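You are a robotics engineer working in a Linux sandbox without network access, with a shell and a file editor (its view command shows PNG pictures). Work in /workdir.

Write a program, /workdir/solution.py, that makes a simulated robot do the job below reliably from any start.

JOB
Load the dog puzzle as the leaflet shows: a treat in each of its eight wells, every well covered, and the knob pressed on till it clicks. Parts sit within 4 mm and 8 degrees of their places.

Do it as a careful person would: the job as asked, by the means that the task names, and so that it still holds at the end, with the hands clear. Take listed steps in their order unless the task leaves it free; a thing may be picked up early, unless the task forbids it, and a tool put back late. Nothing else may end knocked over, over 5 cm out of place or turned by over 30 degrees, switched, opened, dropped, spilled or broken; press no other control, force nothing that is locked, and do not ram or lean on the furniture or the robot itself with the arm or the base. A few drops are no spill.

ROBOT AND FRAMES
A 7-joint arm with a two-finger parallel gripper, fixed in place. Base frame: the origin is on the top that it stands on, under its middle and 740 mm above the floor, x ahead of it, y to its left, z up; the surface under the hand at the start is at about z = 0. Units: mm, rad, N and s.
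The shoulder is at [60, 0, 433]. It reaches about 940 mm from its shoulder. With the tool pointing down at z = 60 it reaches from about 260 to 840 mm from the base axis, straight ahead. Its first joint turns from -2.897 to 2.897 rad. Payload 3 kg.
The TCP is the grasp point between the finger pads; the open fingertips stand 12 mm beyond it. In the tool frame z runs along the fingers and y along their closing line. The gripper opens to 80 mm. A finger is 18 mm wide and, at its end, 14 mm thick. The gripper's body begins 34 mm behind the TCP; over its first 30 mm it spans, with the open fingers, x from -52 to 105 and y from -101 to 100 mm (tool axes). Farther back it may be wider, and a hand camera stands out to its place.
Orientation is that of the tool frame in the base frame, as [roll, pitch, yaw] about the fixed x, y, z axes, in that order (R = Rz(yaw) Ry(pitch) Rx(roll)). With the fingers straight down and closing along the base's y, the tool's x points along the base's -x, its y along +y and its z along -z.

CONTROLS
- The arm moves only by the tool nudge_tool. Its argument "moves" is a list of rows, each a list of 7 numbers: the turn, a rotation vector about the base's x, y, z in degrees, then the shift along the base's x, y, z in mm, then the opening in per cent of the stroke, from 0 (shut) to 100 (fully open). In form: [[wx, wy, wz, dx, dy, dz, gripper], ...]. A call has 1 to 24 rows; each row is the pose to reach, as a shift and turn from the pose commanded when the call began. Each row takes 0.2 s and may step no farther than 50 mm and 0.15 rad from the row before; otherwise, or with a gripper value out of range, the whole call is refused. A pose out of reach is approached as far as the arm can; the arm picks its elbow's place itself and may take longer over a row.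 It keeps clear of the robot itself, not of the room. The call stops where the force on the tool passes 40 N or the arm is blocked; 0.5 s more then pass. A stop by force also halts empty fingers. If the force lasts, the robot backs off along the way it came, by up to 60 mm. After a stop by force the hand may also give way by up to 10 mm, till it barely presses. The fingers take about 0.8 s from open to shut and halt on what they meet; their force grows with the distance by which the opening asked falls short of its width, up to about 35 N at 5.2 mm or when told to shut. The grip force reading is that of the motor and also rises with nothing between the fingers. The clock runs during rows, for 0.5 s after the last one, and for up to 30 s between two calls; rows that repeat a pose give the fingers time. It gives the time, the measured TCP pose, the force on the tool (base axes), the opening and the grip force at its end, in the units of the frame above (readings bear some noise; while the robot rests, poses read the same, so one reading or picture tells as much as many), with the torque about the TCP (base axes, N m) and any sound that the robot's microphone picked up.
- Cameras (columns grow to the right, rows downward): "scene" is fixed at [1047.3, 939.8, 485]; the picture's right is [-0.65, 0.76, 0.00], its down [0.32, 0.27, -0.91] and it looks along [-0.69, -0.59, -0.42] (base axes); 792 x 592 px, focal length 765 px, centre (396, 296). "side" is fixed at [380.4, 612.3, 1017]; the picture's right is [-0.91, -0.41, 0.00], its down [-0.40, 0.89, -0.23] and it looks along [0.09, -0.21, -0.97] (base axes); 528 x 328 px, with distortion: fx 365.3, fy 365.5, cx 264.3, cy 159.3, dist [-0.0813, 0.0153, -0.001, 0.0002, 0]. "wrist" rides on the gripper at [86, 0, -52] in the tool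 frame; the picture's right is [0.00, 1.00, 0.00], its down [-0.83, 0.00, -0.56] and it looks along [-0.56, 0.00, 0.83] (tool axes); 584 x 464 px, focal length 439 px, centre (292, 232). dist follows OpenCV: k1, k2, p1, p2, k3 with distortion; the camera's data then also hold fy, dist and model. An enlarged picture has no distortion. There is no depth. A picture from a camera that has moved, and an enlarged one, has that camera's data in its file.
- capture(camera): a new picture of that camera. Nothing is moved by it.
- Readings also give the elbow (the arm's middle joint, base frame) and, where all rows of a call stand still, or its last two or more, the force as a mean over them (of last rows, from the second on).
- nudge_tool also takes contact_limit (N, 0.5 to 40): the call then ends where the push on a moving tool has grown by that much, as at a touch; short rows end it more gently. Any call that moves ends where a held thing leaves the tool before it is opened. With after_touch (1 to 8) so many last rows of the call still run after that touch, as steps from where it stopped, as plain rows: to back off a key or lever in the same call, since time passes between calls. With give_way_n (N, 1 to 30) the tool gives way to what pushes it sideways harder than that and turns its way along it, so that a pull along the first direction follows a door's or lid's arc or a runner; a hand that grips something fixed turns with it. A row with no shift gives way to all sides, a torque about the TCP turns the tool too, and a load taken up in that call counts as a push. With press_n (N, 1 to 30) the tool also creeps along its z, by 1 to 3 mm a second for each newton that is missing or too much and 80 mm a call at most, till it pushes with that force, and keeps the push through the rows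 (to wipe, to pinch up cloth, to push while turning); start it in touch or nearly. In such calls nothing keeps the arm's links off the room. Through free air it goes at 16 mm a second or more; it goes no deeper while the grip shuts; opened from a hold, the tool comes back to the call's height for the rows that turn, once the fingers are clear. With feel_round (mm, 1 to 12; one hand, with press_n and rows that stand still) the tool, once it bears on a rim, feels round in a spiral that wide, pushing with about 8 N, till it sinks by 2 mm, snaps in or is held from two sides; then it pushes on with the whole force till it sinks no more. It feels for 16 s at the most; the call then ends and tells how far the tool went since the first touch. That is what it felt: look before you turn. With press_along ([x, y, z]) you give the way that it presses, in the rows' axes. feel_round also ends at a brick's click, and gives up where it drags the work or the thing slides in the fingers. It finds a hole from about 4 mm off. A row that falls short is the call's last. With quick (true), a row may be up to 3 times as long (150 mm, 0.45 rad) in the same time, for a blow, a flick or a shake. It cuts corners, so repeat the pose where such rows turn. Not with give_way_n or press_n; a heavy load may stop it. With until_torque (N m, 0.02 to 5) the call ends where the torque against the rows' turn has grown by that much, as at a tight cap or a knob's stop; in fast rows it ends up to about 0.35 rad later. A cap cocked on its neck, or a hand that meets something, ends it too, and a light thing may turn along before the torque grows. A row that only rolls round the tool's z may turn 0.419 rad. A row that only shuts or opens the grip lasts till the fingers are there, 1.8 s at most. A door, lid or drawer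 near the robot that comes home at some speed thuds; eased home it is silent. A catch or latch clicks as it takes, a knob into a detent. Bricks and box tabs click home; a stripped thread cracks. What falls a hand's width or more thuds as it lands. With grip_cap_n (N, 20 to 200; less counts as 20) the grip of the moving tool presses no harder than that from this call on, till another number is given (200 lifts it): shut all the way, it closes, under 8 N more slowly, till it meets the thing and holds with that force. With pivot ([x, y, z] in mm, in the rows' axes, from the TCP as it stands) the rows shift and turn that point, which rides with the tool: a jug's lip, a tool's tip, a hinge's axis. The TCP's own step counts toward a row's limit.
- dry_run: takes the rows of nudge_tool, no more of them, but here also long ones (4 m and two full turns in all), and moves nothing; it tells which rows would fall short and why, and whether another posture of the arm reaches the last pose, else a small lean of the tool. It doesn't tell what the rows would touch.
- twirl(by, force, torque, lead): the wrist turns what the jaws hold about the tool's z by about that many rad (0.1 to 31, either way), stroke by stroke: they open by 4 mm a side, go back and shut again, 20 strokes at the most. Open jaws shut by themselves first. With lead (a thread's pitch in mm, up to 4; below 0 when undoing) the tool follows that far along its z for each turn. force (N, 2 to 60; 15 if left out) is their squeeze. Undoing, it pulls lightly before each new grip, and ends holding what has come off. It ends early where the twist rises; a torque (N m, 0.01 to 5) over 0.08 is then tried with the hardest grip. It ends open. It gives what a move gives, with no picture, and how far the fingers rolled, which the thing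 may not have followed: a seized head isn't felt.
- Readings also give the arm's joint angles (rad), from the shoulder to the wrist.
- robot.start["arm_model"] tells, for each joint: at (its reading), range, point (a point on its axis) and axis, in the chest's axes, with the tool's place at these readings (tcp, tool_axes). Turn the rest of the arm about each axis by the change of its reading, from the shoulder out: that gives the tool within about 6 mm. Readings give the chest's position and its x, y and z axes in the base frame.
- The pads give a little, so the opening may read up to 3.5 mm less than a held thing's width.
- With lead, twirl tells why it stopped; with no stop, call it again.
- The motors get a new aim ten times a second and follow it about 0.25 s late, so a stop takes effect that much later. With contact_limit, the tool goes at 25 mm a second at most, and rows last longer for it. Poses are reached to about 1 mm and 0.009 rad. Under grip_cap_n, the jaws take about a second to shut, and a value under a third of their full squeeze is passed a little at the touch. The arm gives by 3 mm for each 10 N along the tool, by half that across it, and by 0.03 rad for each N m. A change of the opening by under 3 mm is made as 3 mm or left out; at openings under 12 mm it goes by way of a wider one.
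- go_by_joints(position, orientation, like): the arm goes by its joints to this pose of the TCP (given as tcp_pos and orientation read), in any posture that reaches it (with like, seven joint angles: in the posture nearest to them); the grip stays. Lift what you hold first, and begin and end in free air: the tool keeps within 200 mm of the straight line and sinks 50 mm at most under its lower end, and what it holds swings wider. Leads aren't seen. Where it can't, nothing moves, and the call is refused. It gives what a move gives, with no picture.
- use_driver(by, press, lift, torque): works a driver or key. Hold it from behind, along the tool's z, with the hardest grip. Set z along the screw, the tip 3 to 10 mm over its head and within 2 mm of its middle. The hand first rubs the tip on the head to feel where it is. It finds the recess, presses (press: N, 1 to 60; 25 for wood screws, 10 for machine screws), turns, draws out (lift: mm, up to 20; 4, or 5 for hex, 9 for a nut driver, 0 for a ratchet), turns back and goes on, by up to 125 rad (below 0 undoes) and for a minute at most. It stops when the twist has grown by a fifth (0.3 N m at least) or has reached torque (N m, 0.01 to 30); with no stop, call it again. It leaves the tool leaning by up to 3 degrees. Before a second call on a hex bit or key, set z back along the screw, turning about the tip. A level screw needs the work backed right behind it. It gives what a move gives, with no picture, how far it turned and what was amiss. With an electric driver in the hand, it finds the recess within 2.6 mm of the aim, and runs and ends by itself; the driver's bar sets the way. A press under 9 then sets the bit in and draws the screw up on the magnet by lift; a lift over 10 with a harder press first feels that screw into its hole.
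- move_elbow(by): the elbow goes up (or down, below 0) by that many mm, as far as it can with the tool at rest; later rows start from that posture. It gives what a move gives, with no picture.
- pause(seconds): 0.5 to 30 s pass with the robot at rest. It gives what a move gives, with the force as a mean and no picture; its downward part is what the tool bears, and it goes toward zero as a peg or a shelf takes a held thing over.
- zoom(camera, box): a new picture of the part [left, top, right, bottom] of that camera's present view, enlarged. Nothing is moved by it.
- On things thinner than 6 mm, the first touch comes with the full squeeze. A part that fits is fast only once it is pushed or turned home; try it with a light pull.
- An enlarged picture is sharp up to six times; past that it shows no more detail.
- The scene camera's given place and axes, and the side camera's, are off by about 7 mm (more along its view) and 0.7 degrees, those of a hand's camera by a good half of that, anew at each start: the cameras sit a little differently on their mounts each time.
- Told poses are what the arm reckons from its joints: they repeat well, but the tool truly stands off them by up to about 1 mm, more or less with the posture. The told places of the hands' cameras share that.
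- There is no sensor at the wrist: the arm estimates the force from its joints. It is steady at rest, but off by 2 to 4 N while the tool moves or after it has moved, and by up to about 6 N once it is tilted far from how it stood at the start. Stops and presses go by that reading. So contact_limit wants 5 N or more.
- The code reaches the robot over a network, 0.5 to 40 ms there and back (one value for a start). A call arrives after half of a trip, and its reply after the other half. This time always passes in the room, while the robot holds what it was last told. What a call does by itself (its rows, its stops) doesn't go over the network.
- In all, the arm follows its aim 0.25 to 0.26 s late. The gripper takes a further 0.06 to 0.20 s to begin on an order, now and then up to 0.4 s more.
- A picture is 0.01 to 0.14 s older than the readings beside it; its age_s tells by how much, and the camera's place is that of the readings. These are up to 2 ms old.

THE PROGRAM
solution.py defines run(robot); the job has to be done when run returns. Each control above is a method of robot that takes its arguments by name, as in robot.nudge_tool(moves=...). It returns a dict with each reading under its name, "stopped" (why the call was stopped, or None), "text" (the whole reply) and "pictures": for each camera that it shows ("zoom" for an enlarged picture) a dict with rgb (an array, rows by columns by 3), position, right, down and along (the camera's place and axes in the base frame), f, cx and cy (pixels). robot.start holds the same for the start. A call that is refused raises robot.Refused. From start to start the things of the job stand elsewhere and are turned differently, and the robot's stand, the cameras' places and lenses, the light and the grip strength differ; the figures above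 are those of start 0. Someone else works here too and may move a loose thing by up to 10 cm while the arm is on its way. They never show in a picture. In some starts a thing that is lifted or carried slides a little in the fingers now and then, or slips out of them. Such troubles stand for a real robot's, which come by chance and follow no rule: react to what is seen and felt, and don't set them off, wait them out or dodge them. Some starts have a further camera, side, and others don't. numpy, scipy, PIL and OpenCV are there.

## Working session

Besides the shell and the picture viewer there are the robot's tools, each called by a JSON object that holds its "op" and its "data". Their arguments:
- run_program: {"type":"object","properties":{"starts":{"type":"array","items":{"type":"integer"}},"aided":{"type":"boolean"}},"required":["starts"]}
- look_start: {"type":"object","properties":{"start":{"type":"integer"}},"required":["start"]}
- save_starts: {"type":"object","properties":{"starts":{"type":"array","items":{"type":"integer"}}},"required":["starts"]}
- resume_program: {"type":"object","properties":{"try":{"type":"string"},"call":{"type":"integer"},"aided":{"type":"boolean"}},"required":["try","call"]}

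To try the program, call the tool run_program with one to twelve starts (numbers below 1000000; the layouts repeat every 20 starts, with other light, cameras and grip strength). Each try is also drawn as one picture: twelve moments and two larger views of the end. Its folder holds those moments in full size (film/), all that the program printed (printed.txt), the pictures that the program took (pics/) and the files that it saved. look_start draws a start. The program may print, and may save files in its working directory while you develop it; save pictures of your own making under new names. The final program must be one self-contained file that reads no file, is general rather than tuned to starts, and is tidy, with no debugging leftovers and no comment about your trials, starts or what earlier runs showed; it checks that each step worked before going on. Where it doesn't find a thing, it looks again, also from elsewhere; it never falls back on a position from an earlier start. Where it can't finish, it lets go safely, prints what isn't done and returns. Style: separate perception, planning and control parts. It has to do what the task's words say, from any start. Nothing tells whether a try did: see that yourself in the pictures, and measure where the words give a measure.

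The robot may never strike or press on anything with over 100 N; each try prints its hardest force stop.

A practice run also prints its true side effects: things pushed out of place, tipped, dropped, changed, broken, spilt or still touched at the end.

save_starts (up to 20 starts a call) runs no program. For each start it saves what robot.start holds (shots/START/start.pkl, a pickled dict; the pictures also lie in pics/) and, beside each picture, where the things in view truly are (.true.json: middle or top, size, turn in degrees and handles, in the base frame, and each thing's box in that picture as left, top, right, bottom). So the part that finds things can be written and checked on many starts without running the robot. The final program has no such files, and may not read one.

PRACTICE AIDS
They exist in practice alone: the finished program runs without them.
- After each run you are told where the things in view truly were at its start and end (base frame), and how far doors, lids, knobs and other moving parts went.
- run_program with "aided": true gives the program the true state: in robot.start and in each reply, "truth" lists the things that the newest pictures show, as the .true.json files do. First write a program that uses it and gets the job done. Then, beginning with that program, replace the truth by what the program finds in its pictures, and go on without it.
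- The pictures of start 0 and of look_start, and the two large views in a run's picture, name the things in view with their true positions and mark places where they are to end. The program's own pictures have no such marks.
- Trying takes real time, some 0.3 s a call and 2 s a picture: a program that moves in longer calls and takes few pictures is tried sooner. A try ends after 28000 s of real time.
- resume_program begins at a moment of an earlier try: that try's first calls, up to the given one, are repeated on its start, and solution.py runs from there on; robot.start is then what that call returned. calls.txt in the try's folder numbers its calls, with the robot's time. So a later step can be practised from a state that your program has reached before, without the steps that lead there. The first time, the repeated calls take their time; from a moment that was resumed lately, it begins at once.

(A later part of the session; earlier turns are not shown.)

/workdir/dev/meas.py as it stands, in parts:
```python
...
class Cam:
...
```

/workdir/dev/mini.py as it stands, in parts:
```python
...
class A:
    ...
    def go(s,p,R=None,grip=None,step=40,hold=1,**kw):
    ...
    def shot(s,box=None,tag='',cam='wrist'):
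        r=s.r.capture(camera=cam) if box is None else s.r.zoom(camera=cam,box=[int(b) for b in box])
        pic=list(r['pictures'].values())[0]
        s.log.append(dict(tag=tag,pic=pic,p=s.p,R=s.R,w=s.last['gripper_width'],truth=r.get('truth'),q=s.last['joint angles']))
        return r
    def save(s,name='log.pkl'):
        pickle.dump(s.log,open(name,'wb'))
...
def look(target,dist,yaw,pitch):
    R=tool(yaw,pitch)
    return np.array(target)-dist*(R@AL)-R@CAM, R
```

View /workdir/dev/img/a.png

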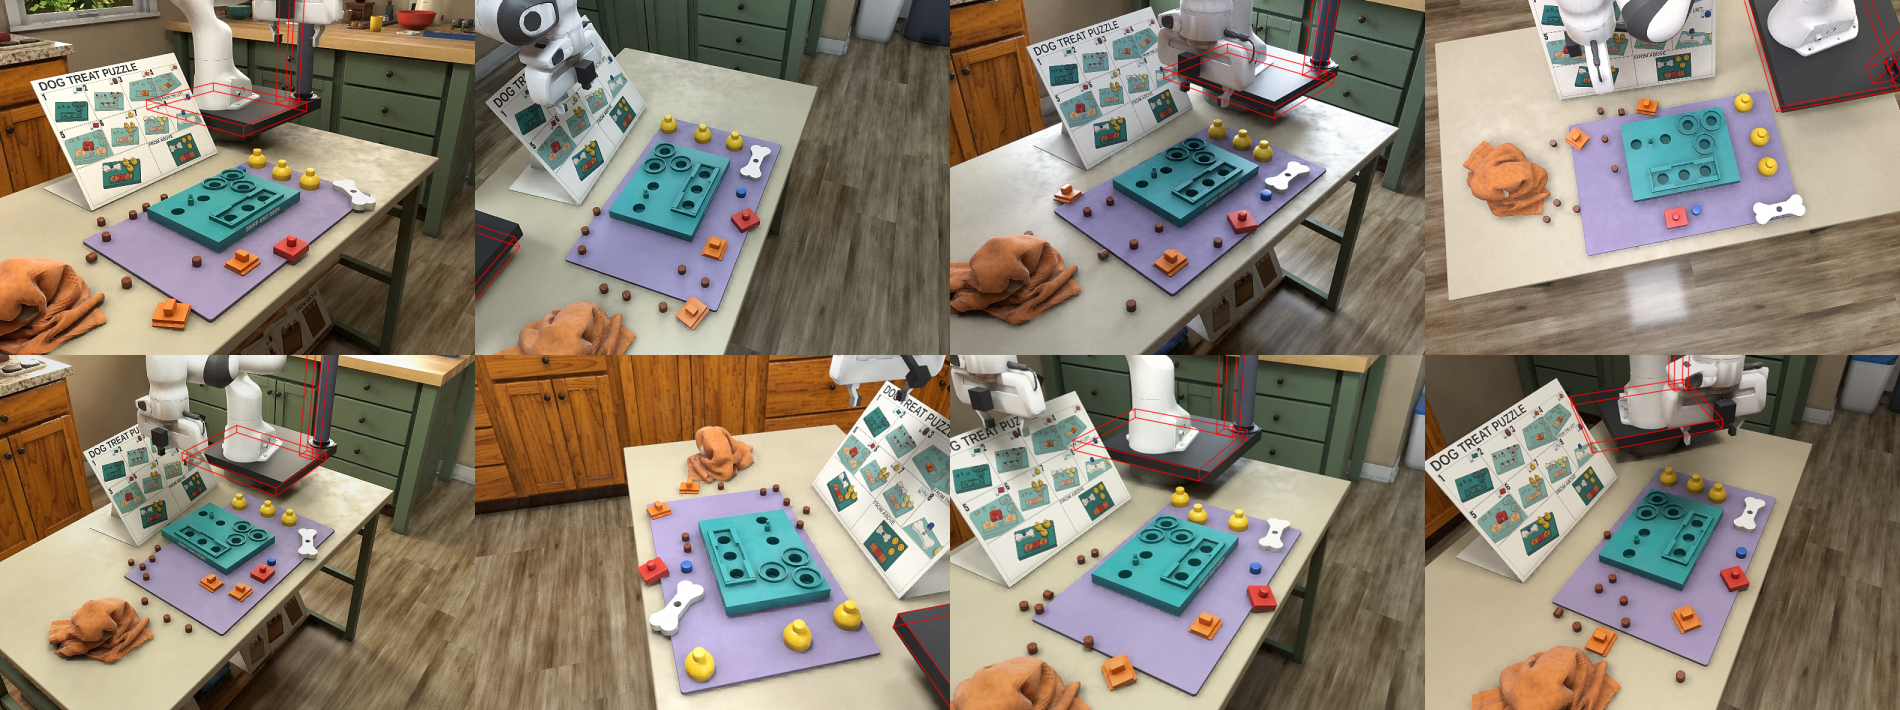

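View /workdir/dev/img/b.png

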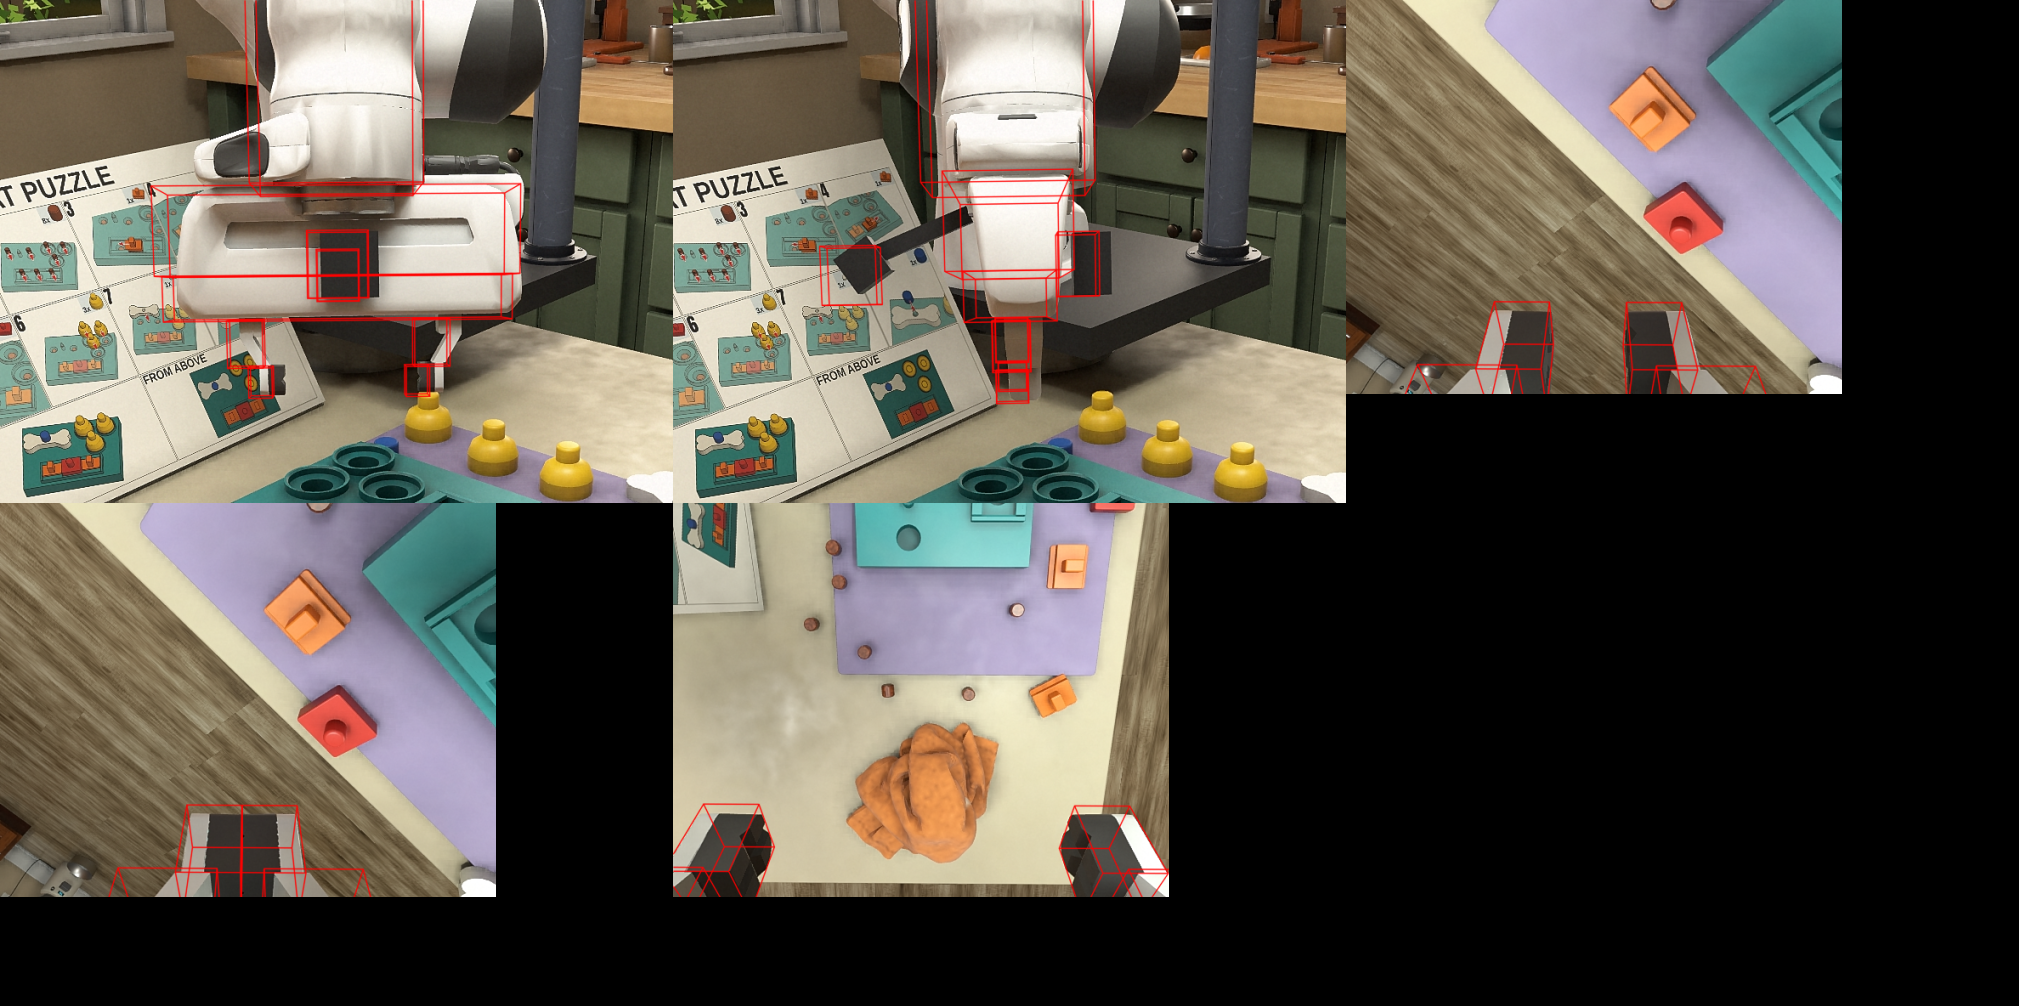

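```bash
cd /workdir; cat > dev/col.py <<'EOF'
import sys,json; sys.path.insert(0,'dev')
from meas import *
from collections import defaultdict
D=defaultdict(list)
for s in range(20):
    st=pickle.load(open(f'shots/{s}/start.pkl','rb'))
    for cam in ('wrist','scene'):
        c=Cam(st['pictures'][cam]); hsv=cv2.cvtColor(c.rgb,cv2.COLOR_RGB2HSV_FULL).astype(float); hsv[...,0]*=360/256
        th=json.load(open(f'shots/{s}/pics/000_{cam}.true.json'))['things']
        m=(hsv[...,0]>235)&(hsv[...,0]<300)&(hsv[...,1]>25)
        m=cv2.erode(m.astype(np.uint8),np.ones((7,7)))>0
        if m.sum()>500: print(s,cam,'mat',np.percentile(hsv[m],[3,50,97],axis=0).T.round(0).tolist(),end=' ')
        m=(hsv[...,0]>150)&(hsv[...,0]<210)&(hsv[...,1]>50)
        m=cv2.erode(m.astype(np.uint8),np.ones((7,7)))>0
        if m.sum()>500: print('teal',np.percentile(hsv[m],[3,50,97],axis=0).T.round(0).tolist(),end=' ')
        print()
EOF
python3 dev/col.py | cut -c1-200
```

```text
0 wrist mat [[255.0, 259.0, 266.0], [36.0, 40.0, 44.0], [144.0, 181.0, 195.0]] teal [[174.0, 177.0, 180.0], [97.0, 131.0, 235.0], [41.0, 167.0, 195.0]] 
0 scene mat [[270.0, 276.0, 281.0], [33.0, 38.0, 42.0], [152.0, 185.0, 194.0]] teal [[166.0, 176.0, 190.0], [90.0, 136.0, 255.0], [46.0, 151.0, 186.0]] 
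1 wrist mat [[267.0, 273.0, 277.0], [42.0, 46.0, 51.0], [115.0, 148.0, 163.0]] teal [[160.0, 179.0, 184.0], [62.0, 139.0, 223.0], [30.0, 124.0, 156.0]] 
1 scene mat [[242.0, 245.0, 246.0], [53.0, 56.0, 61.0], [152.0, 182.0, 202.0]] teal [[176.0, 186.0, 193.0], [99.0, 141.0, 255.0], [40.0, 162.0, 184.0]] 
2 wrist mat [[267.0, 274.0, 284.0], [34.0, 39.0, 44.0], [142.0, 176.0, 192.0]] teal [[174.0, 176.0, 179.0], [124.0, 141.0, 211.0], [45.0, 156.0, 182.0]] 
2 scene mat [[250.0, 255.0, 259.0], [41.0, 45.0, 48.0], [170.0, 205.0, 220.0]] teal [[169.0, 180.0, 181.0], [72.0, 138.0, 217.0], [59.0, 182.0, 200.0]] 
3 wrist mat [[248.0, 253.0, 257.0], [58.0, 62.0, 66.0], [144.0, 184.0, 203.0]] teal [[186.0, 188.0, 193.0], [94.0, 133.0, 186.0], [64.0, 158.0, 181.0]] 
3 scene mat [[243.0, 249.0, 255.0], [54.0, 61.0, 69.0], [116.0, 165.0, 186.0]] teal [[181.0, 188.0, 197.0], [80.0, 143.0, 255.0], [26.0, 123.0, 190.0]] 
4 wrist mat [[252.0, 257.0, 262.0], [50.0, 54.0, 58.0], [153.0, 190.0, 201.0]] teal [[166.0, 186.0, 191.0], [61.0, 97.0, 152.0], [61.0, 189.0, 199.0]] 
4 scene mat [[253.0, 257.0, 262.0], [51.0, 55.0, 59.0], [168.0, 204.0, 221.0]] teal [[181.0, 184.0, 188.0], [108.0, 134.0, 214.0], [67.0, 176.0, 203.0]] 
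5 wrist mat [[238.0, 242.0, 246.0], [46.0, 49.0, 53.0], [139.0, 161.0, 169.0]] teal [[166.0, 181.0, 184.0], [68.0, 114.0, 204.0], [46.0, 129.0, 171.0]] 
5 scene mat [[264.0, 269.0, 274.0], [33.0, 38.0, 42.0], [144.0, 177.0, 192.0]] teal [[167.0, 176.0, 186.0], [97.0, 136.0, 255.0], [37.0, 140.0, 184.0]] 
6 wrist mat [[277.0, 283.0, 290.0], [34.0, 38.0, 41.0], [143.0, 159.0, 164.0]] teal [[153.0, 167.0, 177.0], [58.0, 119.0, 139.0], [74.0, 124.0, 160.0]] 
6 scene mat [[263.0, 267.0, 271.0], [43.0, 46.0, 50.0], [173.0, 208.0, 222.0]] teal [[172.0, 180.0, 187.0], [108.0, 143.0, 228.0], [56.0, 167.0, 193.0]] 
7 wrist mat [[259.0, 263.0, 267.0], [41.0, 44.0, 47.0], [145.0, 186.0, 203.0]] teal [[177.0, 179.0, 181.0], [71.0, 111.0, 211.0], [56.0, 186.0, 210.0]] 
7 scene mat [[255.0, 257.0, 262.0], [51.0, 55.0, 58.0], [187.0, 221.0, 236.0]] teal [[174.0, 184.0, 195.0], [112.0, 140.0, 218.0], [60.0, 196.0, 218.0]] 
8 wrist mat [[249.0, 255.0, 257.0], [45.0, 48.0, 53.0], [111.0, 162.0, 168.0]] teal [[165.0, 180.0, 187.0], [60.0, 98.0, 184.0], [59.0, 138.0, 174.0]] 
8 scene mat [[255.0, 259.0, 263.0], [44.0, 48.0, 52.0], [172.0, 214.0, 232.0]] teal [[172.0, 181.0, 187.0], [73.0, 135.0, 226.0], [52.0, 184.0, 211.0]] 
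9 wrist mat [[257.0, 262.0, 264.0], [44.0, 48.0, 52.0], [159.0, 204.0, 218.0]] teal [[180.0, 181.0, 191.0], [96.0, 124.0, 255.0], [43.0, 175.0, 205.0]] 
9 scene mat [[252.0, 256.0, 260.0], [38.0, 40.0, 43.0], [173.0, 206.0, 212.0]] teal [[172.0, 177.0, 181.0], [118.0, 145.0, 224.0], [58.0, 179.0, 194.0]] 
10 wrist mat [[250.0, 253.0, 256.0], [53.0, 57.0, 61.0], [137.0, 189.0, 226.0]] teal [[184.0, 187.0, 194.0], [107.0, 139.0, 238.0], [44.0, 182.0, 203.0]] 
10 scene mat [[239.0, 242.0, 246.0], [62.0, 66.0, 70.0], [171.0, 200.0, 219.0]] teal [[186.0, 188.0, 191.0], [85.0, 164.0, 228.0], [65.0, 170.0, 188.0]] 
11 wrist mat [[248.0, 252.0, 256.0], [44.0, 48.0, 51.0], [172.0, 208.0, 216.0]] teal [[167.0, 173.0, 177.0], [61.0, 78.0, 145.0], [84.0, 125.0, 181.0]] 
11 scene mat [[255.0, 257.0, 260.0], [42.0, 44.0, 47.0], [170.0, 202.0, 210.0]] teal [[166.0, 180.0, 191.0], [69.0, 146.0, 220.0], [58.0, 171.0, 192.0]] 
12 wrist mat [[274.0, 283.0, 288.0], [38.0, 42.0, 46.0], [114.0, 179.0, 194.0]] teal [[174.0, 177.0, 180.0], [68.0, 103.0, 197.0], [55.0, 173.0, 202.0]] 
12 scene mat [[260.0, 264.0, 270.0], [44.0, 48.0, 52.0], [152.0, 200.0, 221.0]] teal [[173.0, 181.0, 184.0], [105.0, 142.0, 225.0], [55.0, 173.0, 194.0]] 
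13 wrist mat [[250.0, 256.0, 262.0], [44.0, 49.0, 54.0], [158.0, 192.0, 202.0]] teal [[170.0, 183.0, 186.0], [67.0, 101.0, 181.0], [73.0, 194.0, 210.0]] 
13 scene mat [[266.0, 269.0, 273.0], [42.0, 45.0, 48.0], [162.0, 197.0, 214.0]] teal [[173.0, 180.0, 188.0], [103.0, 128.0, 228.0], [50.0, 172.0, 192.0]] 
14 wrist mat [[262.0, 266.0, 271.0], [42.0, 46.0, 50.0], [111.0, 155.0, 160.0]] teal [[160.0, 174.0, 187.0], [57.0, 100.0, 154.0], [52.0, 109.0, 163.0]] 
14 scene mat [[276.0, 284.0, 291.0], [37.0, 40.0, 47.0], [137.0, 175.0, 187.0]] teal [[168.0, 177.0, 181.0], [101.0, 131.0, 238.0], [43.0, 155.0, 175.0]] 
15 wrist mat [[269.0, 271.0, 276.0], [38.0, 42.0, 46.0], [178.0, 214.0, 229.0]] teal [[174.0, 177.0, 180.0], [62.0, 99.0, 192.0], [65.0, 203.0, 221.0]] 
15 scene mat [[269.0, 271.0, 276.0], [41.0, 43.0, 47.0], [131.0, 174.0, 187.0]] teal [[170.0, 179.0, 190.0], [105.0, 149.0, 239.0], [40.0, 133.0, 160.0]] 
teal [[187.0, 191.0, 197.0], [100.0, 139.0, 190.0], [63.0, 167.0, 194.0]] 
16 scene mat [[240.0, 243.0, 246.0], [55.0, 59.0, 62.0], [181.0, 222.0, 239.0]] teal [[181.0, 186.0, 197.0], [78.0, 156.0, 255.0], [50.0, 185.0, 208.0]] 
17 wrist mat [[266.0, 271.0, 281.0], [37.0, 42.0, 47.0], [151.0, 193.0, 220.0]] teal [[174.0, 179.0, 180.0], [99.0, 131.0, 211.0], [47.0, 176.0, 205.0]] 
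17 scene mat [[267.0, 273.0, 278.0], [41.0, 45.0, 49.0], [156.0, 191.0, 205.0]] teal [[174.0, 180.0, 184.0], [94.0, 127.0, 228.0], [52.0, 170.0, 197.0]] 

18 scene mat [[260.0, 266.0, 273.0], [39.0, 45.0, 48.0], [149.0, 186.0, 197.0]] teal [[166.0, 179.0, 191.0], [68.0, 131.0, 226.0], [49.0, 164.0, 195.0]] 
19 wrist mat [[277.0, 281.0, 287.0], [38.0, 43.0, 46.0], [123.0, 193.0, 203.0]] teal [[162.0, 177.0, 184.0], [56.0, 104.0, 189.0], [58.0, 185.0, 204.0]] 
19 scene mat [[259.0, 263.0, 267.0], [40.0, 43.0, 46.0], [199.0, 236.0, 245.0]] teal [[173.0, 179.0, 181.0], [110.0, 137.0, 237.0], [69.0, 209.0, 228.0]] 
```

```bash
mkdir -p /workdir/dev/src; cd /workdir/dev/src; cat > a_geometry.py <<'EOF'
"""Loads the dog treat puzzle in the leaflet's order.

Treats go into the eight wells, then come the two sliders, the stop block, the three cups, the
bone and the knob. Everything is found with the wrist camera by fitting shape models to edges.
Lengths are in mm, and poses are 4 x 4 matrices in the robot's base frame.
"""
import itertools
from dataclasses import dataclass, field

import cv2
import numpy as np
from scipy import ndimage
from scipy.optimize import least_squares
from scipy.spatial.transform import Rotation

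# ======================================================================================
# Geometry
# ======================================================================================

IDENTITY = np.eye(4)
UP = np.array([0.0, 0.0, 1.0])


def pose(rotation=IDENTITY[:3, :3], position=(0, 0, 0)):
    result = np.eye(4)
    result[:3, :3], result[:3, 3] = rotation, position
    return result


def shift(x=0.0, y=0.0, z=0.0):
    return pose(position=(x, y, z))


def turn(axis, degrees):
    return pose(Rotation.from_euler(axis, degrees, degrees=True).as_matrix())


def twist(vector):
    """The pose of a six-vector: a shift, then a rotation vector."""
    return pose(Rotation.from_rotvec(vector[3:]).as_matrix(), vector[:3])


def inverse(frame):
    return np.linalg.inv(frame)


def apply(frame, points):
    """Points carried by one pose, or by a stack of poses."""
    carried = np.asarray(points, float) @ np.swapaxes(frame[..., :3, :3], -1, -2)
    return carried + (frame[:3, 3] if frame.ndim == 2 else frame[:, None, :3, 3])


def unit(vectors):
    return vectors / np.maximum(np.linalg.norm(vectors, axis=-1, keepdims=True), 1e-9)


def rotation_between(first, second):
    return Rotation.from_matrix(second[:3, :3] @ first[:3, :3].T).as_rotvec()


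def distance(first, second):
    return float(np.linalg.norm(first[:3, 3] - second[:3, 3]))


def tilt(frame):
    """Degrees between a frame's z axis and the vertical."""
    return float(np.degrees(np.arccos(np.clip(frame[2, 2], -1, 1))))


def heading(frame):
    return float(np.degrees(np.arctan2(frame[1, 0], frame[0, 0])))


def corners(x, y, z):
    return np.array(list(itertools.product(x, y, z)), float)


def circle(radius, count, x=0.0, y=0.0):
    angle = np.linspace(0, 2 * np.pi, count, endpoint=False)
    return np.column_stack([x + radius * np.cos(angle), y + radius * np.sin(angle)])


def lathe(profile, count=28):
    """The vertices of a round body with this (radius, height) profile."""
    return np.vstack([np.column_stack([circle(r, count), np.full(count, z)]) for r, z in profile])


def peg(radius, bottom, top, fillet):
    return lathe([(radius, bottom), (radius, top - fillet),
                  (radius - 0.3 * fillet, top - 0.3 * fillet), (radius - fillet, top)])


def slab(half_x, half_y, bottom, top, radius, chamfer=0.6):
    """The vertices of a box with round corners and broken edges."""
    post = lathe([(radius - chamfer, bottom), (radius, bottom + chamfer),
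                  (radius, top - chamfer), (radius - chamfer, top)], 12)
    x, y = half_x - radius, half_y - radius
    return np.vstack([post + place for place in corners((-x, x), (-y, y), (0,))])


def rim(polygon, height, step=2.0, hole=False):
    """Rows of point and outward direction along the top edge of an anticlockwise polygon."""
    polygon = np.asarray(polygon, float)
    rows = []
    for start, end in zip(polygon, np.roll(polygon, -1, axis=0)):
        count = max(1, round(np.linalg.norm(end - start) / step))
        along = unit(end - start) * (-1 if hole else 1)
        for share in (np.arange(count) + 0.5) / count:
            rows.append([*(start + share * (end - start)), height, along[1], -along[0], 0.0])
    return np.array(rows)


def rectangle(half_x, half_y, x=0.0, y=0.0):
    return np.array([(-1, -1), (1, -1), (1, 1), (-1, 1)]) * (half_x, half_y) + (x, y)


EOF
cat > b_models.py <<'EOF'
# ======================================================================================
# Models of the puzzle and of the robot
# ======================================================================================

@dataclass(eq=False)
class Shape:
    """A kind of thing. Its frame has z up and, for a loose part, lies in the underside."""
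    name: str
    solids: list                # convex pieces, as vertices
    colour: tuple               # hue from, hue to (degrees), least saturation
    rims: np.ndarray = None     # top edges to fit; without them the silhouette is fitted
    round: bool = False
    count: int = 1
    grips: tuple = ()           # (closing direction in degrees or None for any, width)
    shoulder: float = 0.0       # the fingertips stay above this height
    entry: float = 0.0          # height over its place at which it is still free of the puzzle

    def __post_init__(self):
        vertices = np.vstack(self.solids)
        self.height = vertices[:, 2].max()
        self.radius = np.linalg.norm(vertices[:, :2], axis=1).max()
        self.middle = np.array([0.0, 0.0, self.height / 2])


# The puzzle's frame lies in its top face, with x to the right and y up as the leaflet draws it.
MAT_TOP = 8.0
PUZZLE_THICKNESS = 26.0
WELL_RADIUS, WELL_DEPTH = 14.0, 20.0
TRACK_Y, TRACK_HEIGHT, SLIDE = -60.0, 9.5, 53.2
BONE_WELLS = [(-101.0, 40.0), (-27.0, 40.0)]
CUP_WELLS = [(36.0, 66.0), (97.0, 66.0), (66.5, 8.0)]
TRACK_WELLS = [(-52.8, TRACK_Y), (0.0, TRACK_Y), (52.8, TRACK_Y)]
WELLS = BONE_WELLS + TRACK_WELLS + CUP_WELLS
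POST, POST_SHOULDER, POST_TOP = (-64.0, 40.0), 15.0, 26.0

PUZZLE = Shape(
    "puzzle",
    [corners((-132, 132), (-100, 100), (-PUZZLE_THICKNESS, 0)),
     corners((-84.5, 84.5), (TRACK_Y - 29.5, TRACK_Y + 29.5), (0, TRACK_HEIGHT)),
     peg(6.5, 0, POST_TOP, 1) + (*POST, 0)] + [peg(28, 0, 6.5, 0) + (*at, 0) for at in CUP_WELLS],
    (155, 205, 0.2),
    np.vstack([rim(rectangle(131.8, 99.8), 0, 4)]
              + [rim(circle(WELL_RADIUS, 32, *at), 0, 3, hole=True) for at in WELLS]))

TREAT = Shape(
    "treat", [lathe([(6.9, 0), (8.3, 1.4), (8.3, 14.6), (6.9, 16)])], (-25, 32, 0.16),
    round=True, count=8, grips=((None, 17),), shoulder=5.0, entry=WELL_DEPTH + TRACK_HEIGHT)

SLIDER = Shape(
    "slider", [slab(25, 23, 0, 4.4, 2.8), slab(25, 17.2, 3, 11, 1.2), slab(7, 11, 9, 27, 2.5)],
    (14, 38, 0.36), count=2, grips=((0, 14), (90, 22)), shoulder=11.0, entry=TRACK_HEIGHT)

BLOCK = Shape(
    "stop block", [slab(25.8, 22.8, 0, 16, 2.8), peg(9, 14, 32, 2.7)], (-15, 11, 0.33),
    grips=((None, 18),), shoulder=16.0, entry=11.0)

CUP = Shape(
    "cup", [lathe([(23.6, 0), (23.6, 14), (22.5, 18), (20.4, 23), (17.7, 26), (12, 29)]),
            peg(10.5, 25, 44, 2.9)],
    (38, 64, 0.42), round=True, count=3, grips=((None, 21),), shoulder=29.0, entry=6.5)

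BONE_QUARTER = np.array([(56.5, 0), (60, 5.2), (61.3, 11.2), (60, 17.2), (56.4, 22.4),
                         (51.2, 25.8), (45, 26.9), (39, 25.4), (33, 21), (22, 15)])
BONE_HALF = np.vstack([BONE_QUARTER[:0:-1] * (1, -1), BONE_QUARTER])
BONE_OUTLINE = np.vstack([BONE_HALF, -BONE_HALF])
BONE_END = np.vstack([np.column_stack([BONE_HALF, np.full(len(BONE_HALF), z)]) for z in (0, 14)])
BONE = Shape(
    "bone", [corners((-22, 22), (-15, 15), (0, 14)), BONE_END, BONE_END * (-1, 1, 1)], (),
    np.vstack([rim(BONE_OUTLINE, 14), rim(circle(7.25, 32), 14, hole=True)]),
    grips=((90, 30),), entry=POST_TOP)

KNOB = Shape(
    "knob", [np.vstack([lathe([(11.1, 0)]), peg(11.8, 0.7, 17.2, 2.7)])], (205, 236, 0.4),
    round=True, grips=((None, 24),), shoulder=1.5, entry=POST_TOP - POST_SHOULDER)

PARTS = (TREAT, SLIDER, BLOCK, CUP, BONE, KNOB)
MAT_COLOUR = (222, 305, 0.09)
MAT_BALANCE = np.array([0.96, 0.91, 1.13])

SHOULDER = np.array([60.0, 0.0, 433.0])
UPPER_ARM, FOREARM, FOREARM_KINK, WRIST_OFFSET, WRIST_TO_TCP = 326.6, 392.8, 0.212, 88.0, 207.0
STAND = [corners((-210, 146), (-135, 213), (0, 100)), peg(85, 0, 520, 0) + (60, 0, 0),
         peg(45, 0, 1000, 0) + (-165, 165, 0)]
FULL_OPENING = 80.0
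TIP_LENGTH, TIP_HALF_WIDTH, TIP_THICKNESS = 12.0, 9.0, 14.0
HAND_BODY = [((-22, 22), (-101, 101), (-60, -34)), ((-32, 32), (-104, 104), (-110, -60)),
             ((-52, -28), (-17, 17), (-84, -47)), ((80, 98), (-14, 14), (-75, -45)),
             ((30, 110), (-14, 14), (-100, -62)), ((-48, 48), (-88, 55), (-150, -110)),
             ((-55, 55), (-55, 55), (-260, -150))]


def finger_boxes(opening):
    """The x, y and z ranges of the fingers in the tool frame."""
    boxes = []
    for side in (-1, 1):
        inner = side * opening / 2
        boxes.append(((-TIP_HALF_WIDTH, TIP_HALF_WIDTH), (inner, inner + side * TIP_THICKNESS),
                      (-6, TIP_LENGTH)))
        boxes.append(((-10.5, 10.5), (inner + side * 5, inner + side * 19), (-15, -6)))
        boxes.append(((-10.5, 10.5), (inner + side * 10, inner + side * 26), (-34, -15)))
    return boxes


EOF
cd /workdir; cat dev/src/a_geometry.py dev/mini.py > solution.py; cat >> solution.py <<'EOF'
import json
MOUNT=pose(np.column_stack([[0,1,0],[-0.8273,0,-0.5618],[-0.5618,0,0.8273]]),[86.4,0,-52])
S=np.array([60.,0,433])
def aim(eye,target,right):
    al=unit(np.array(target,float)-eye); r=unit(right-(right@al)*al)
    return pose(np.column_stack([r,np.cross(al,r),al]),eye)@inverse(MOUNT)
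def goto(a,T):
    for k in range(4):
        a.go(T[:3,3],T[:3,:3])
        if np.linalg.norm(a.p-T[:3,3])<3: break
def run(robot):
    a=A(robot)
    c=robot.start['pictures']['scene']
    hsv=cv2.cvtColor(c['rgb'],cv2.COLOR_RGB2HSV_FULL).astype(float); hsv[...,0]*=360/256
    m=((hsv[...,0]>222)&(hsv[...,0]<305)&(hsv[...,1]>23)&(hsv[...,2]>70)).astype(np.uint8)
    m=cv2.morphologyEx(m,cv2.MORPH_OPEN,np.ones((5,5)))
    m2=cv2.dilate(m,np.ones((25,25)))
    n,lab,st,_=cv2.connectedComponentsWithStats(m2); k=1+np.argmax(st[1:,4]); v,u=np.nonzero((lab==k)&(m>0))
    ray=np.outer((u-c['cx'])/c['f'],c['right'])+np.outer((v-c['cy'])/c['f'],c['down'])+c['along']
    P=c['position']+ray*((8-c['position'][2])/ray[:,2:])
    (cx,cy),(w,h),ang=cv2.minAreaRect(P[:,:2].astype(np.float32))
    if h>w: ang+=90
    print('mat',cx,cy,w,h,ang)
    M=shift(cx,cy,8)@turn('z',ang)
    a.go(a.p+[0,0,100])
    for sx,sy in ((-1,-1),(-1,1),(1,1),(1,-1)):
        t=apply(M,[sx*170,sy*140,0]); out=unit((t-S)*[1,1,0]); r=np.linalg.norm((t-S)[:2])
        eye=S*[1,1,0]+out*np.clip(r,260,560)+[0,0,580]; right=np.cross(UP,out)
        for d in (-35,35):
            goto(a,shift(*(right*d))@aim(eye,t,right)); a.shot(tag='survey')
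    b=[t for t in robot.start['truth'] if 'base' in t['name']][0]['centre']; b=np.array(b)
    az=np.degrees(np.arctan2(b[1],b[0]-60))
    for rho in (-70,20,110):
        p,R=look(b,380,az+180+rho,5); goto(a,pose(R,p)); a.shot(tag='calib')
    a.save(); json.dump(robot.start['truth'],open('truth.json','w'))
EOF
```

```text
(no output)
```

{"op": "run_program", "data": {"starts": [20,21,22,23,24,25,26,27,28,29], "aided": true}}

```text
start 20: the program ran to its end; ended at 25 s after 23 calls; force stops 0; side effects: none; picture: runs/007_start20/film.png
truly, at the start (base frame, mm): dog puzzle base middle [410.0, 355.0, 34.0], turned -180.0 degrees; meaty dog treat middle [700.0, 393.0, 8.0], turned -78.0 degrees; meaty dog treat middle [559.0, 230.0, 16.0], turned 13.0 degrees; meaty dog treat middle [520.0, 225.0, 16.0], turned -48.0 degrees; meaty dog treat middle [644.0, 258.0, 16.0], turned -99.0 degrees; meaty dog treat middle [591.0, 448.0, 16.0], turned -171.0 degrees; meaty dog treat middle [610.0, 191.0, 8.0], turned 30.0 degrees; meaty dog treat middle [457.0, 211.0, 8.0], turned 111.0 degrees; meaty dog treat middle [696.0, 286.0, 8.0], turned -86.0 degrees; sliding cover middle [705.0, 507.0, 18.0], turned -60.0 degrees; sliding cover middle [540.0, 508.0, 22.0], turned -180.0 degrees; stop block middle [453.0, 551.0, 24.0], turned -1.0 degrees; hiding cup middle [179.0, 257.0, 30.0], turned -46.0 degrees; hiding cup middle [200.0, 350.0, 30.0], turned -180.0 degrees; hiding cup middle [200.0, 430.0, 30.0], turned -180.0 degrees; swivel bone middle [184.0, 534.0, 15.0], turned 55.0 degrees
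truly, at the end (base frame, mm): dog puzzle base middle [410.0, 355.0, 34.0], turned -180.0 degrees; meaty dog treat middle [700.0, 393.0, 8.0], turned -78.0 degrees; meaty dog treat middle [559.0, 230.0, 16.0], turned 13.0 degrees; meaty dog treat middle [520.0, 225.0, 16.0], turned -48.0 degrees; meaty dog treat middle [644.0, 258.0, 16.0], turned -99.0 degrees; meaty dog treat middle [591.0, 448.0, 16.0], turned -171.0 degrees; meaty dog treat middle [610.0, 191.0, 8.0], turned 30.0 degrees; meaty dog treat middle [457.0, 211.0, 8.0], turned 111.0 degrees; meaty dog treat middle [696.0, 286.0, 8.0], turned -86.0 degrees; sliding cover middle [705.0, 507.0, 18.0], turned -60.0 degrees; sliding cover middle [540.0, 508.0, 22.0], turned -180.0 degrees; stop block middle [453.0, 551.0, 24.0], turned -1.0 degrees; hiding cup middle [179.0, 257.0, 30.0], turned -46.0 degrees; hiding cup middle [200.0, 350.0, 30.0], turned -180.0 degrees; hiding cup middle [200.0, 430.0, 30.0], turned -180.0 degrees; swivel bone middle [184.0, 534.0, 15.0], turned 55.0 degrees
mat 405.1692199707031 386.93994140625 526.9139404296875 340.0289001464844 0.22898243367671967
go [482.9  45.8 378.2] -> [482.8, 45.7, 378.7] err [-0.1 -0.1  0.5] [0. 0. 0.] F [-1.4, 1.6, 0.2] w 80.0 0.0 q [0.061, -0.302, 0.045, 2.543, 0.016, 0.901, 0.093] None [] t 1.4
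go [288.8 260.3 488.4] -> [288.8, 260.0, 487.9] err [ 0.03 -0.33 -0.54] [-0.07 -0.05  0.14] F [-1.7, -0.4, 1.0] w 80.0 0.1 q [0.445, -0.278, 0.393, 2.168, 0.014, 1.822, -0.162] None [] t 3.8
go [231.8 301.  488.4] -> [231.2, 301.1, 488.5] err [-0.59  0.11  0.06] [ 0.17  0.09 -0.2 ] F [-0.5, -1.4, 0.6] w 80.0 0.1 q [0.503, -0.291, 0.469, 2.166, 0.119, 1.834, -0.037] None [] t 5.0
go [281.1 555.4 488.4] -> [281.8, 555.6, 488.3] err [ 0.66  0.25 -0.14] [-0.27  0.01  0.12] F [-1.6, -1.1, 0.4] w 80.0 0.0 q [0.881, 0.71, 0.585, 0.937, -0.307, 2.178, 0.11] None [] t 7.1
go [214.7 577.4 488.4] -> [214.5, 577.1, 488.7] err [-0.2  -0.29  0.26] [0.19 0.12 0.01] F [0.0, -1.1, 0.6] w 80.0 0.0 q [0.956, 0.703, 0.607, 0.96, -0.248, 2.155, 0.23] None [] t 8.3
go [523.2 424.7 505. ] -> [523.4, 424.5, 504.9] err [ 0.25 -0.23 -0.13] [ 0.16 -0.12 -0.31] F [-0.5, -1.2, 2.2] w 80.0 0.1 q [0.454, 0.49, 0.421, 1.192, -0.178, 1.791, 0.052] None [] t 10.9
go [473.  473.6 505. ] -> [472.8, 474.0, 504.7] err [-0.24  0.39 -0.33] [-0.29  0.16  0.01] F [-0.4, 0.1, 1.4] w 80.0 0.1 q [0.539, 0.506, 0.449, 1.178, -0.166, 1.803, 0.159] None [] t 12.2
go [619.8 230.  489.4] -> [619.5, 229.6, 489.8] err [-0.31 -0.36  0.44] [ 0.15 -0.14  0.12] F [-2.5, 0.3, 2.4] w 80.0 0.0 q [0.257, 0.665, 0.255, 0.929, -0.148, 2.136, 0.012] None [] t 14.6
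go [589.5 293.1 489.4] -> [589.7, 293.7, 489.0] err [ 0.19  0.64 -0.36] [ 0.13 -0.22  0.16] F [-0.6, -1.2, 1.9] w 80.0 0.1 q [0.339, 0.672, 0.281, 0.922, -0.103, 2.135, 0.131] None [] t 15.7
go [315.4 398.3 306.4] -> [315.6, 398.4, 306.4] err [0.16 0.12 0.04] [-0.05  0.38 -0.06] F [0.5, -0.5, 0.7] w 80.0 0.1 q [0.515, -0.024, 0.464, 2.449, 0.152, 0.738, 1.297] None [] t 18.4
go [366.7 260.4 306.4] -> [366.6, 259.7, 307.0] err [-0.12 -0.74  0.64] [ 0.15  0.28 -0.25] F [-1.2, 0.2, 0.0] w 80.0 0.0 q [0.475, -0.201, 0.243, 2.632, 0.024, 0.789, -0.443] None [] t 21.5
go [504.6 311.7 306.4] -> [504.9, 312.0, 306.0] err [ 0.34  0.28 -0.36] [-0.13  0.08  0.17] F [0.3, 0.1, -0.5] w 80.0 0.0 q [0.429, 0.141, 0.197, 2.253, -0.159, 0.714, -1.972] None [] t 24.7

start 21: the program ran to its end; ended at 23 s after 23 calls; force stops 0; side effects: none; picture: runs/007_start21/film.png
truly, at the start (base frame, mm): dog puzzle base middle [355.0, 490.0, 34.0], turned 90.0 degrees; meaty dog treat middle [227.0, 301.0, 16.0], turned 144.0 degrees; meaty dog treat middle [335.0, 193.0, 8.0], turned 176.0 degrees; meaty dog treat middle [221.0, 359.0, 16.0], turned -37.0 degrees; meaty dog treat middle [384.0, 195.0, 8.0], turned 76.0 degrees; meaty dog treat middle [461.0, 197.0, 8.0], turned -68.0 degrees; meaty dog treat middle [519.0, 272.0, 16.0], turned -135.0 degrees; meaty dog treat middle [248.0, 254.0, 16.0], turned 38.0 degrees; meaty dog treat middle [464.0, 283.0, 16.0], turned -58.0 degrees; sliding cover middle [518.0, 204.0, 18.0], turned 72.0 degrees; sliding cover middle [508.0, 360.0, 22.0], turned 90.0 degrees; stop block middle [547.0, 455.0, 24.0], turned -128.0 degrees; hiding cup middle [246.0, 705.0, 30.0], turned 110.0 degrees; hiding cup middle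 [350.0, 700.0, 30.0], turned 90.0 degrees; hiding cup middle [441.0, 701.0, 30.0], turned -141.0 degrees; swivel bone middle [515.0, 650.0, 15.0], turned 90.0 degrees
truly, at the end (base frame, mm): dog puzzle base middle [355.0, 490.0, 34.0], turned 90.0 degrees; meaty dog treat middle [227.0, 301.0, 16.0], turned 144.0 degrees; meaty dog treat middle [335.0, 193.0, 8.0], turned 176.0 degrees; meaty dog treat middle [221.0, 359.0, 16.0], turned -37.0 degrees; meaty dog treat middle [384.0, 195.0, 8.0], turned 76.0 degrees; meaty dog treat middle [461.0, 197.0, 8.0], turned -68.0 degrees; meaty dog treat middle [519.0, 272.0, 16.0], turned -135.0 degrees; meaty dog treat middle [248.0, 254.0, 16.0], turned 38.0 degrees; meaty dog treat middle [464.0, 283.0, 16.0], turned -58.0 degrees; sliding cover middle [518.0, 204.0, 18.0], turned 72.0 degrees; sliding cover middle [508.0, 360.0, 22.0], turned 90.0 degrees; stop block middle [547.0, 455.0, 24.0], turned -128.0 degrees; hiding cup middle [246.0, 705.0, 30.0], turned 110.0 degrees; hiding cup middle [350.0, 700.0, 30.0], turned 90.0 degrees; hiding cup middle [441.0, 701.0, 30.0], turned -141.0 degrees; swivel bone middle [515.0, 650.0, 15.0], turned 90.0 degrees
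mat 393.0599365234375 500.3172607421875 336.687744140625 526.0208129882812 90.62993848323822
go [490.8 237.4 386.5] -> [490.5, 237.0, 386.9] err [-0.3 -0.4  0.4] [0. 0. 0.] F [-0.2, -1.8, -0.4] w 79.9 0.1 q [0.494, -0.113, 0.009, 2.323, 0.0, 0.934, 0.503] None [] t 1.4
go [576.2 318.  489.9] -> [576.8, 318.6, 489.6] err [ 0.56  0.56 -0.33] [ 0.23 -0.03  0.04] F [1.7, 0.7, -1.1] w 79.9 0.1 q [0.527, 0.651, 0.063, 0.934, -0.058, 2.119, -0.04] None [] t 3.4
go [536.1 375.4 489.9] -> [535.9, 375.6, 490.1] err [-0.25  0.18  0.17] [-0.32  0.08  0.12] F [1.5, -1.4, -1.1] w 79.9 0.0 q [0.606, 0.658, 0.094, 0.923, -0.017, 2.128, 0.082] None [] t 4.5
go [306.6 347.3 488.4] -> [306.6, 346.7, 488.2] err [ 0.   -0.59 -0.24] [ 0.28 -0.26 -0.41] F [0.6, -0.8, -1.5] w 79.9 0.1 q [0.714, -0.019, 0.255, 1.906, -0.033, 1.843, -0.061] None [] t 6.4
go [246.4 383.  488.4] -> [246.0, 383.2, 488.8] err [-0.39  0.21  0.36] [-0.18  0.31  0.17] F [0.6, -0.3, -0.7] w 79.9 0.0 q [0.773, -0.01, 0.325, 1.895, 0.04, 1.857, 0.058] None [] t 7.5
go [264.7 588.6 500.7] -> [265.3, 588.7, 499.8] err [ 0.6   0.05 -0.86] [ 0.04 -0.03 -0.15] F [0.1, -0.1, -0.1] w 79.9 0.1 q [0.969, 0.539, 0.412, 1.127, -0.19, 1.878, 0.051] None [] t 9.4
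go [197.4 607.9 500.7] -> [197.2, 607.8, 501.4] err [-0.19 -0.09  0.74] [ 0.04 -0.04  0.14] F [0.5, -0.2, -0.9] w 79.9 0.1 q [1.047, 0.541, 0.445, 1.127, -0.168, 1.878, 0.159] None [] t 10.7
go [454.1 501.  514.2] -> [454.2, 501.0, 513.9] err [ 0.12  0.05 -0.31] [-0.3  -0.04  0.  ] F [1.2, -0.2, -0.6] w 79.9 0.1 q [0.691, 0.398, 0.286, 1.299, -0.113, 1.634, 0.01] None [] t 13.0
go [396.8 541.1 514.2] -> [396.9, 541.2, 514.7] err [0.13 0.05 0.49] [ 0.18 -0.24 -0.13] F [1.8, -0.6, -1.8] w 79.9 0.1 q [0.763, 0.394, 0.325, 1.307, -0.105, 1.623, 0.12] None [] t 14.1
go [252.9 509.9 306.4] -> [252.8, 510.1, 306.6] err [-0.13  0.17  0.24] [ 0.31 -0.08 -0.07] F [2.3, 1.1, 0.7] w 79.9 0.0 q [0.883, 0.171, 0.312, 2.206, 0.049, 0.785, 1.349] None [] t 16.6
go [335.1 387.9 306.4] -> [335.4, 387.5, 305.7] err [ 0.33 -0.43 -0.66] [-0.06  0.22  0.42] F [0.6, -1.0, -0.5] w 79.9 0.1 q [0.67, 0.01, 0.293, 2.395, -0.051, 0.819, -0.387] None [] t 19.7
go [457.1 470.1 306.4] -> [456.8, 469.8, 306.8] err [-0.27 -0.27  0.44] [ 0.33 -0.28 -0.09] F [1.3, -0.7, -0.2] w 79.9 0.1 q [0.604, 0.335, 0.295, 1.986, -0.241, 0.799, -1.901] None [] t 22.9

start 22: the program ran to its end; ended at 26 s after 23 calls; force stops 0; side effects: none; picture: runs/007_start22/film.png
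truly, at the start (base frame, mm): dog puzzle base middle [460.0, 305.0, 34.0], turned -180.0 degrees; meaty dog treat middle [692.0, 143.0, 8.0], turned -167.0 degrees; meaty dog treat middle [539.0, 436.0, 16.0], turned -54.0 degrees; meaty dog treat middle [636.0, 392.0, 16.0], turned -67.0 degrees; meaty dog treat middle [686.0, 436.0, 16.0], turned -55.0 degrees; meaty dog treat middle [655.0, 274.0, 16.0], turned -78.0 degrees; meaty dog treat middle [763.0, 285.0, 8.0], turned -102.0 degrees; meaty dog treat middle [626.0, 210.0, 16.0], turned 163.0 degrees; meaty dog treat middle [650.0, 428.0, 16.0], turned -1.0 degrees; sliding cover middle [776.0, 449.0, 14.0], turned -180.0 degrees; sliding cover middle [590.0, 458.0, 22.0], turned -180.0 degrees; stop block middle [511.0, 516.0, 23.0], turned 46.0 degrees; hiding cup middle [250.0, 220.0, 30.0], turned -180.0 degrees; hiding cup middle [250.0, 300.0, 30.0], turned -180.0 degrees; hiding cup middle [250.0, 380.0, 30.0], turned -180.0 degrees; swivel bone middle [278.0, 477.0, 15.0], turned 24.0 degrees
truly, at the end (base frame, mm): dog puzzle base middle [460.0, 305.0, 34.0], turned -180.0 degrees; meaty dog treat middle [692.0, 143.0, 8.0], turned -167.0 degrees; meaty dog treat middle [539.0, 436.0, 16.0], turned -54.0 degrees; meaty dog treat middle [636.0, 392.0, 16.0], turned -67.0 degrees; meaty dog treat middle [686.0, 436.0, 16.0], turned -55.0 degrees; meaty dog treat middle [655.0, 274.0, 16.0], turned -78.0 degrees; meaty dog treat middle [763.0, 285.0, 8.0], turned -102.0 degrees; meaty dog treat middle [626.0, 210.0, 16.0], turned 163.0 degrees; meaty dog treat middle [650.0, 428.0, 16.0], turned -1.0 degrees; sliding cover middle [776.0, 449.0, 14.0], turned -180.0 degrees; sliding cover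 middle [590.0, 458.0, 22.0], turned -180.0 degrees; stop block middle [511.0, 516.0, 23.0], turned 46.0 degrees; hiding cup middle [250.0, 220.0, 30.0], turned -180.0 degrees; hiding cup middle [250.0, 300.0, 30.0], turned -180.0 degrees; hiding cup middle [250.0, 380.0, 30.0], turned -180.0 degrees; swivel bone middle [278.0, 477.0, 15.0], turned 24.0 degrees
mat 467.13848876953125 339.8193359375 536.37060546875 343.0005798339844 0.24714869260787964
go [471.6 301.9 386.9] -> [471.4, 301.1, 387.2] err [-0.2 -0.8  0.3] [ 0.    0.   -0.13] F [-2.0, -0.9, 0.4] w 80.0 0.0 q [0.623, -0.061, 0.009, 2.262, 0.0, 0.941, 0.632] None [] t 1.4
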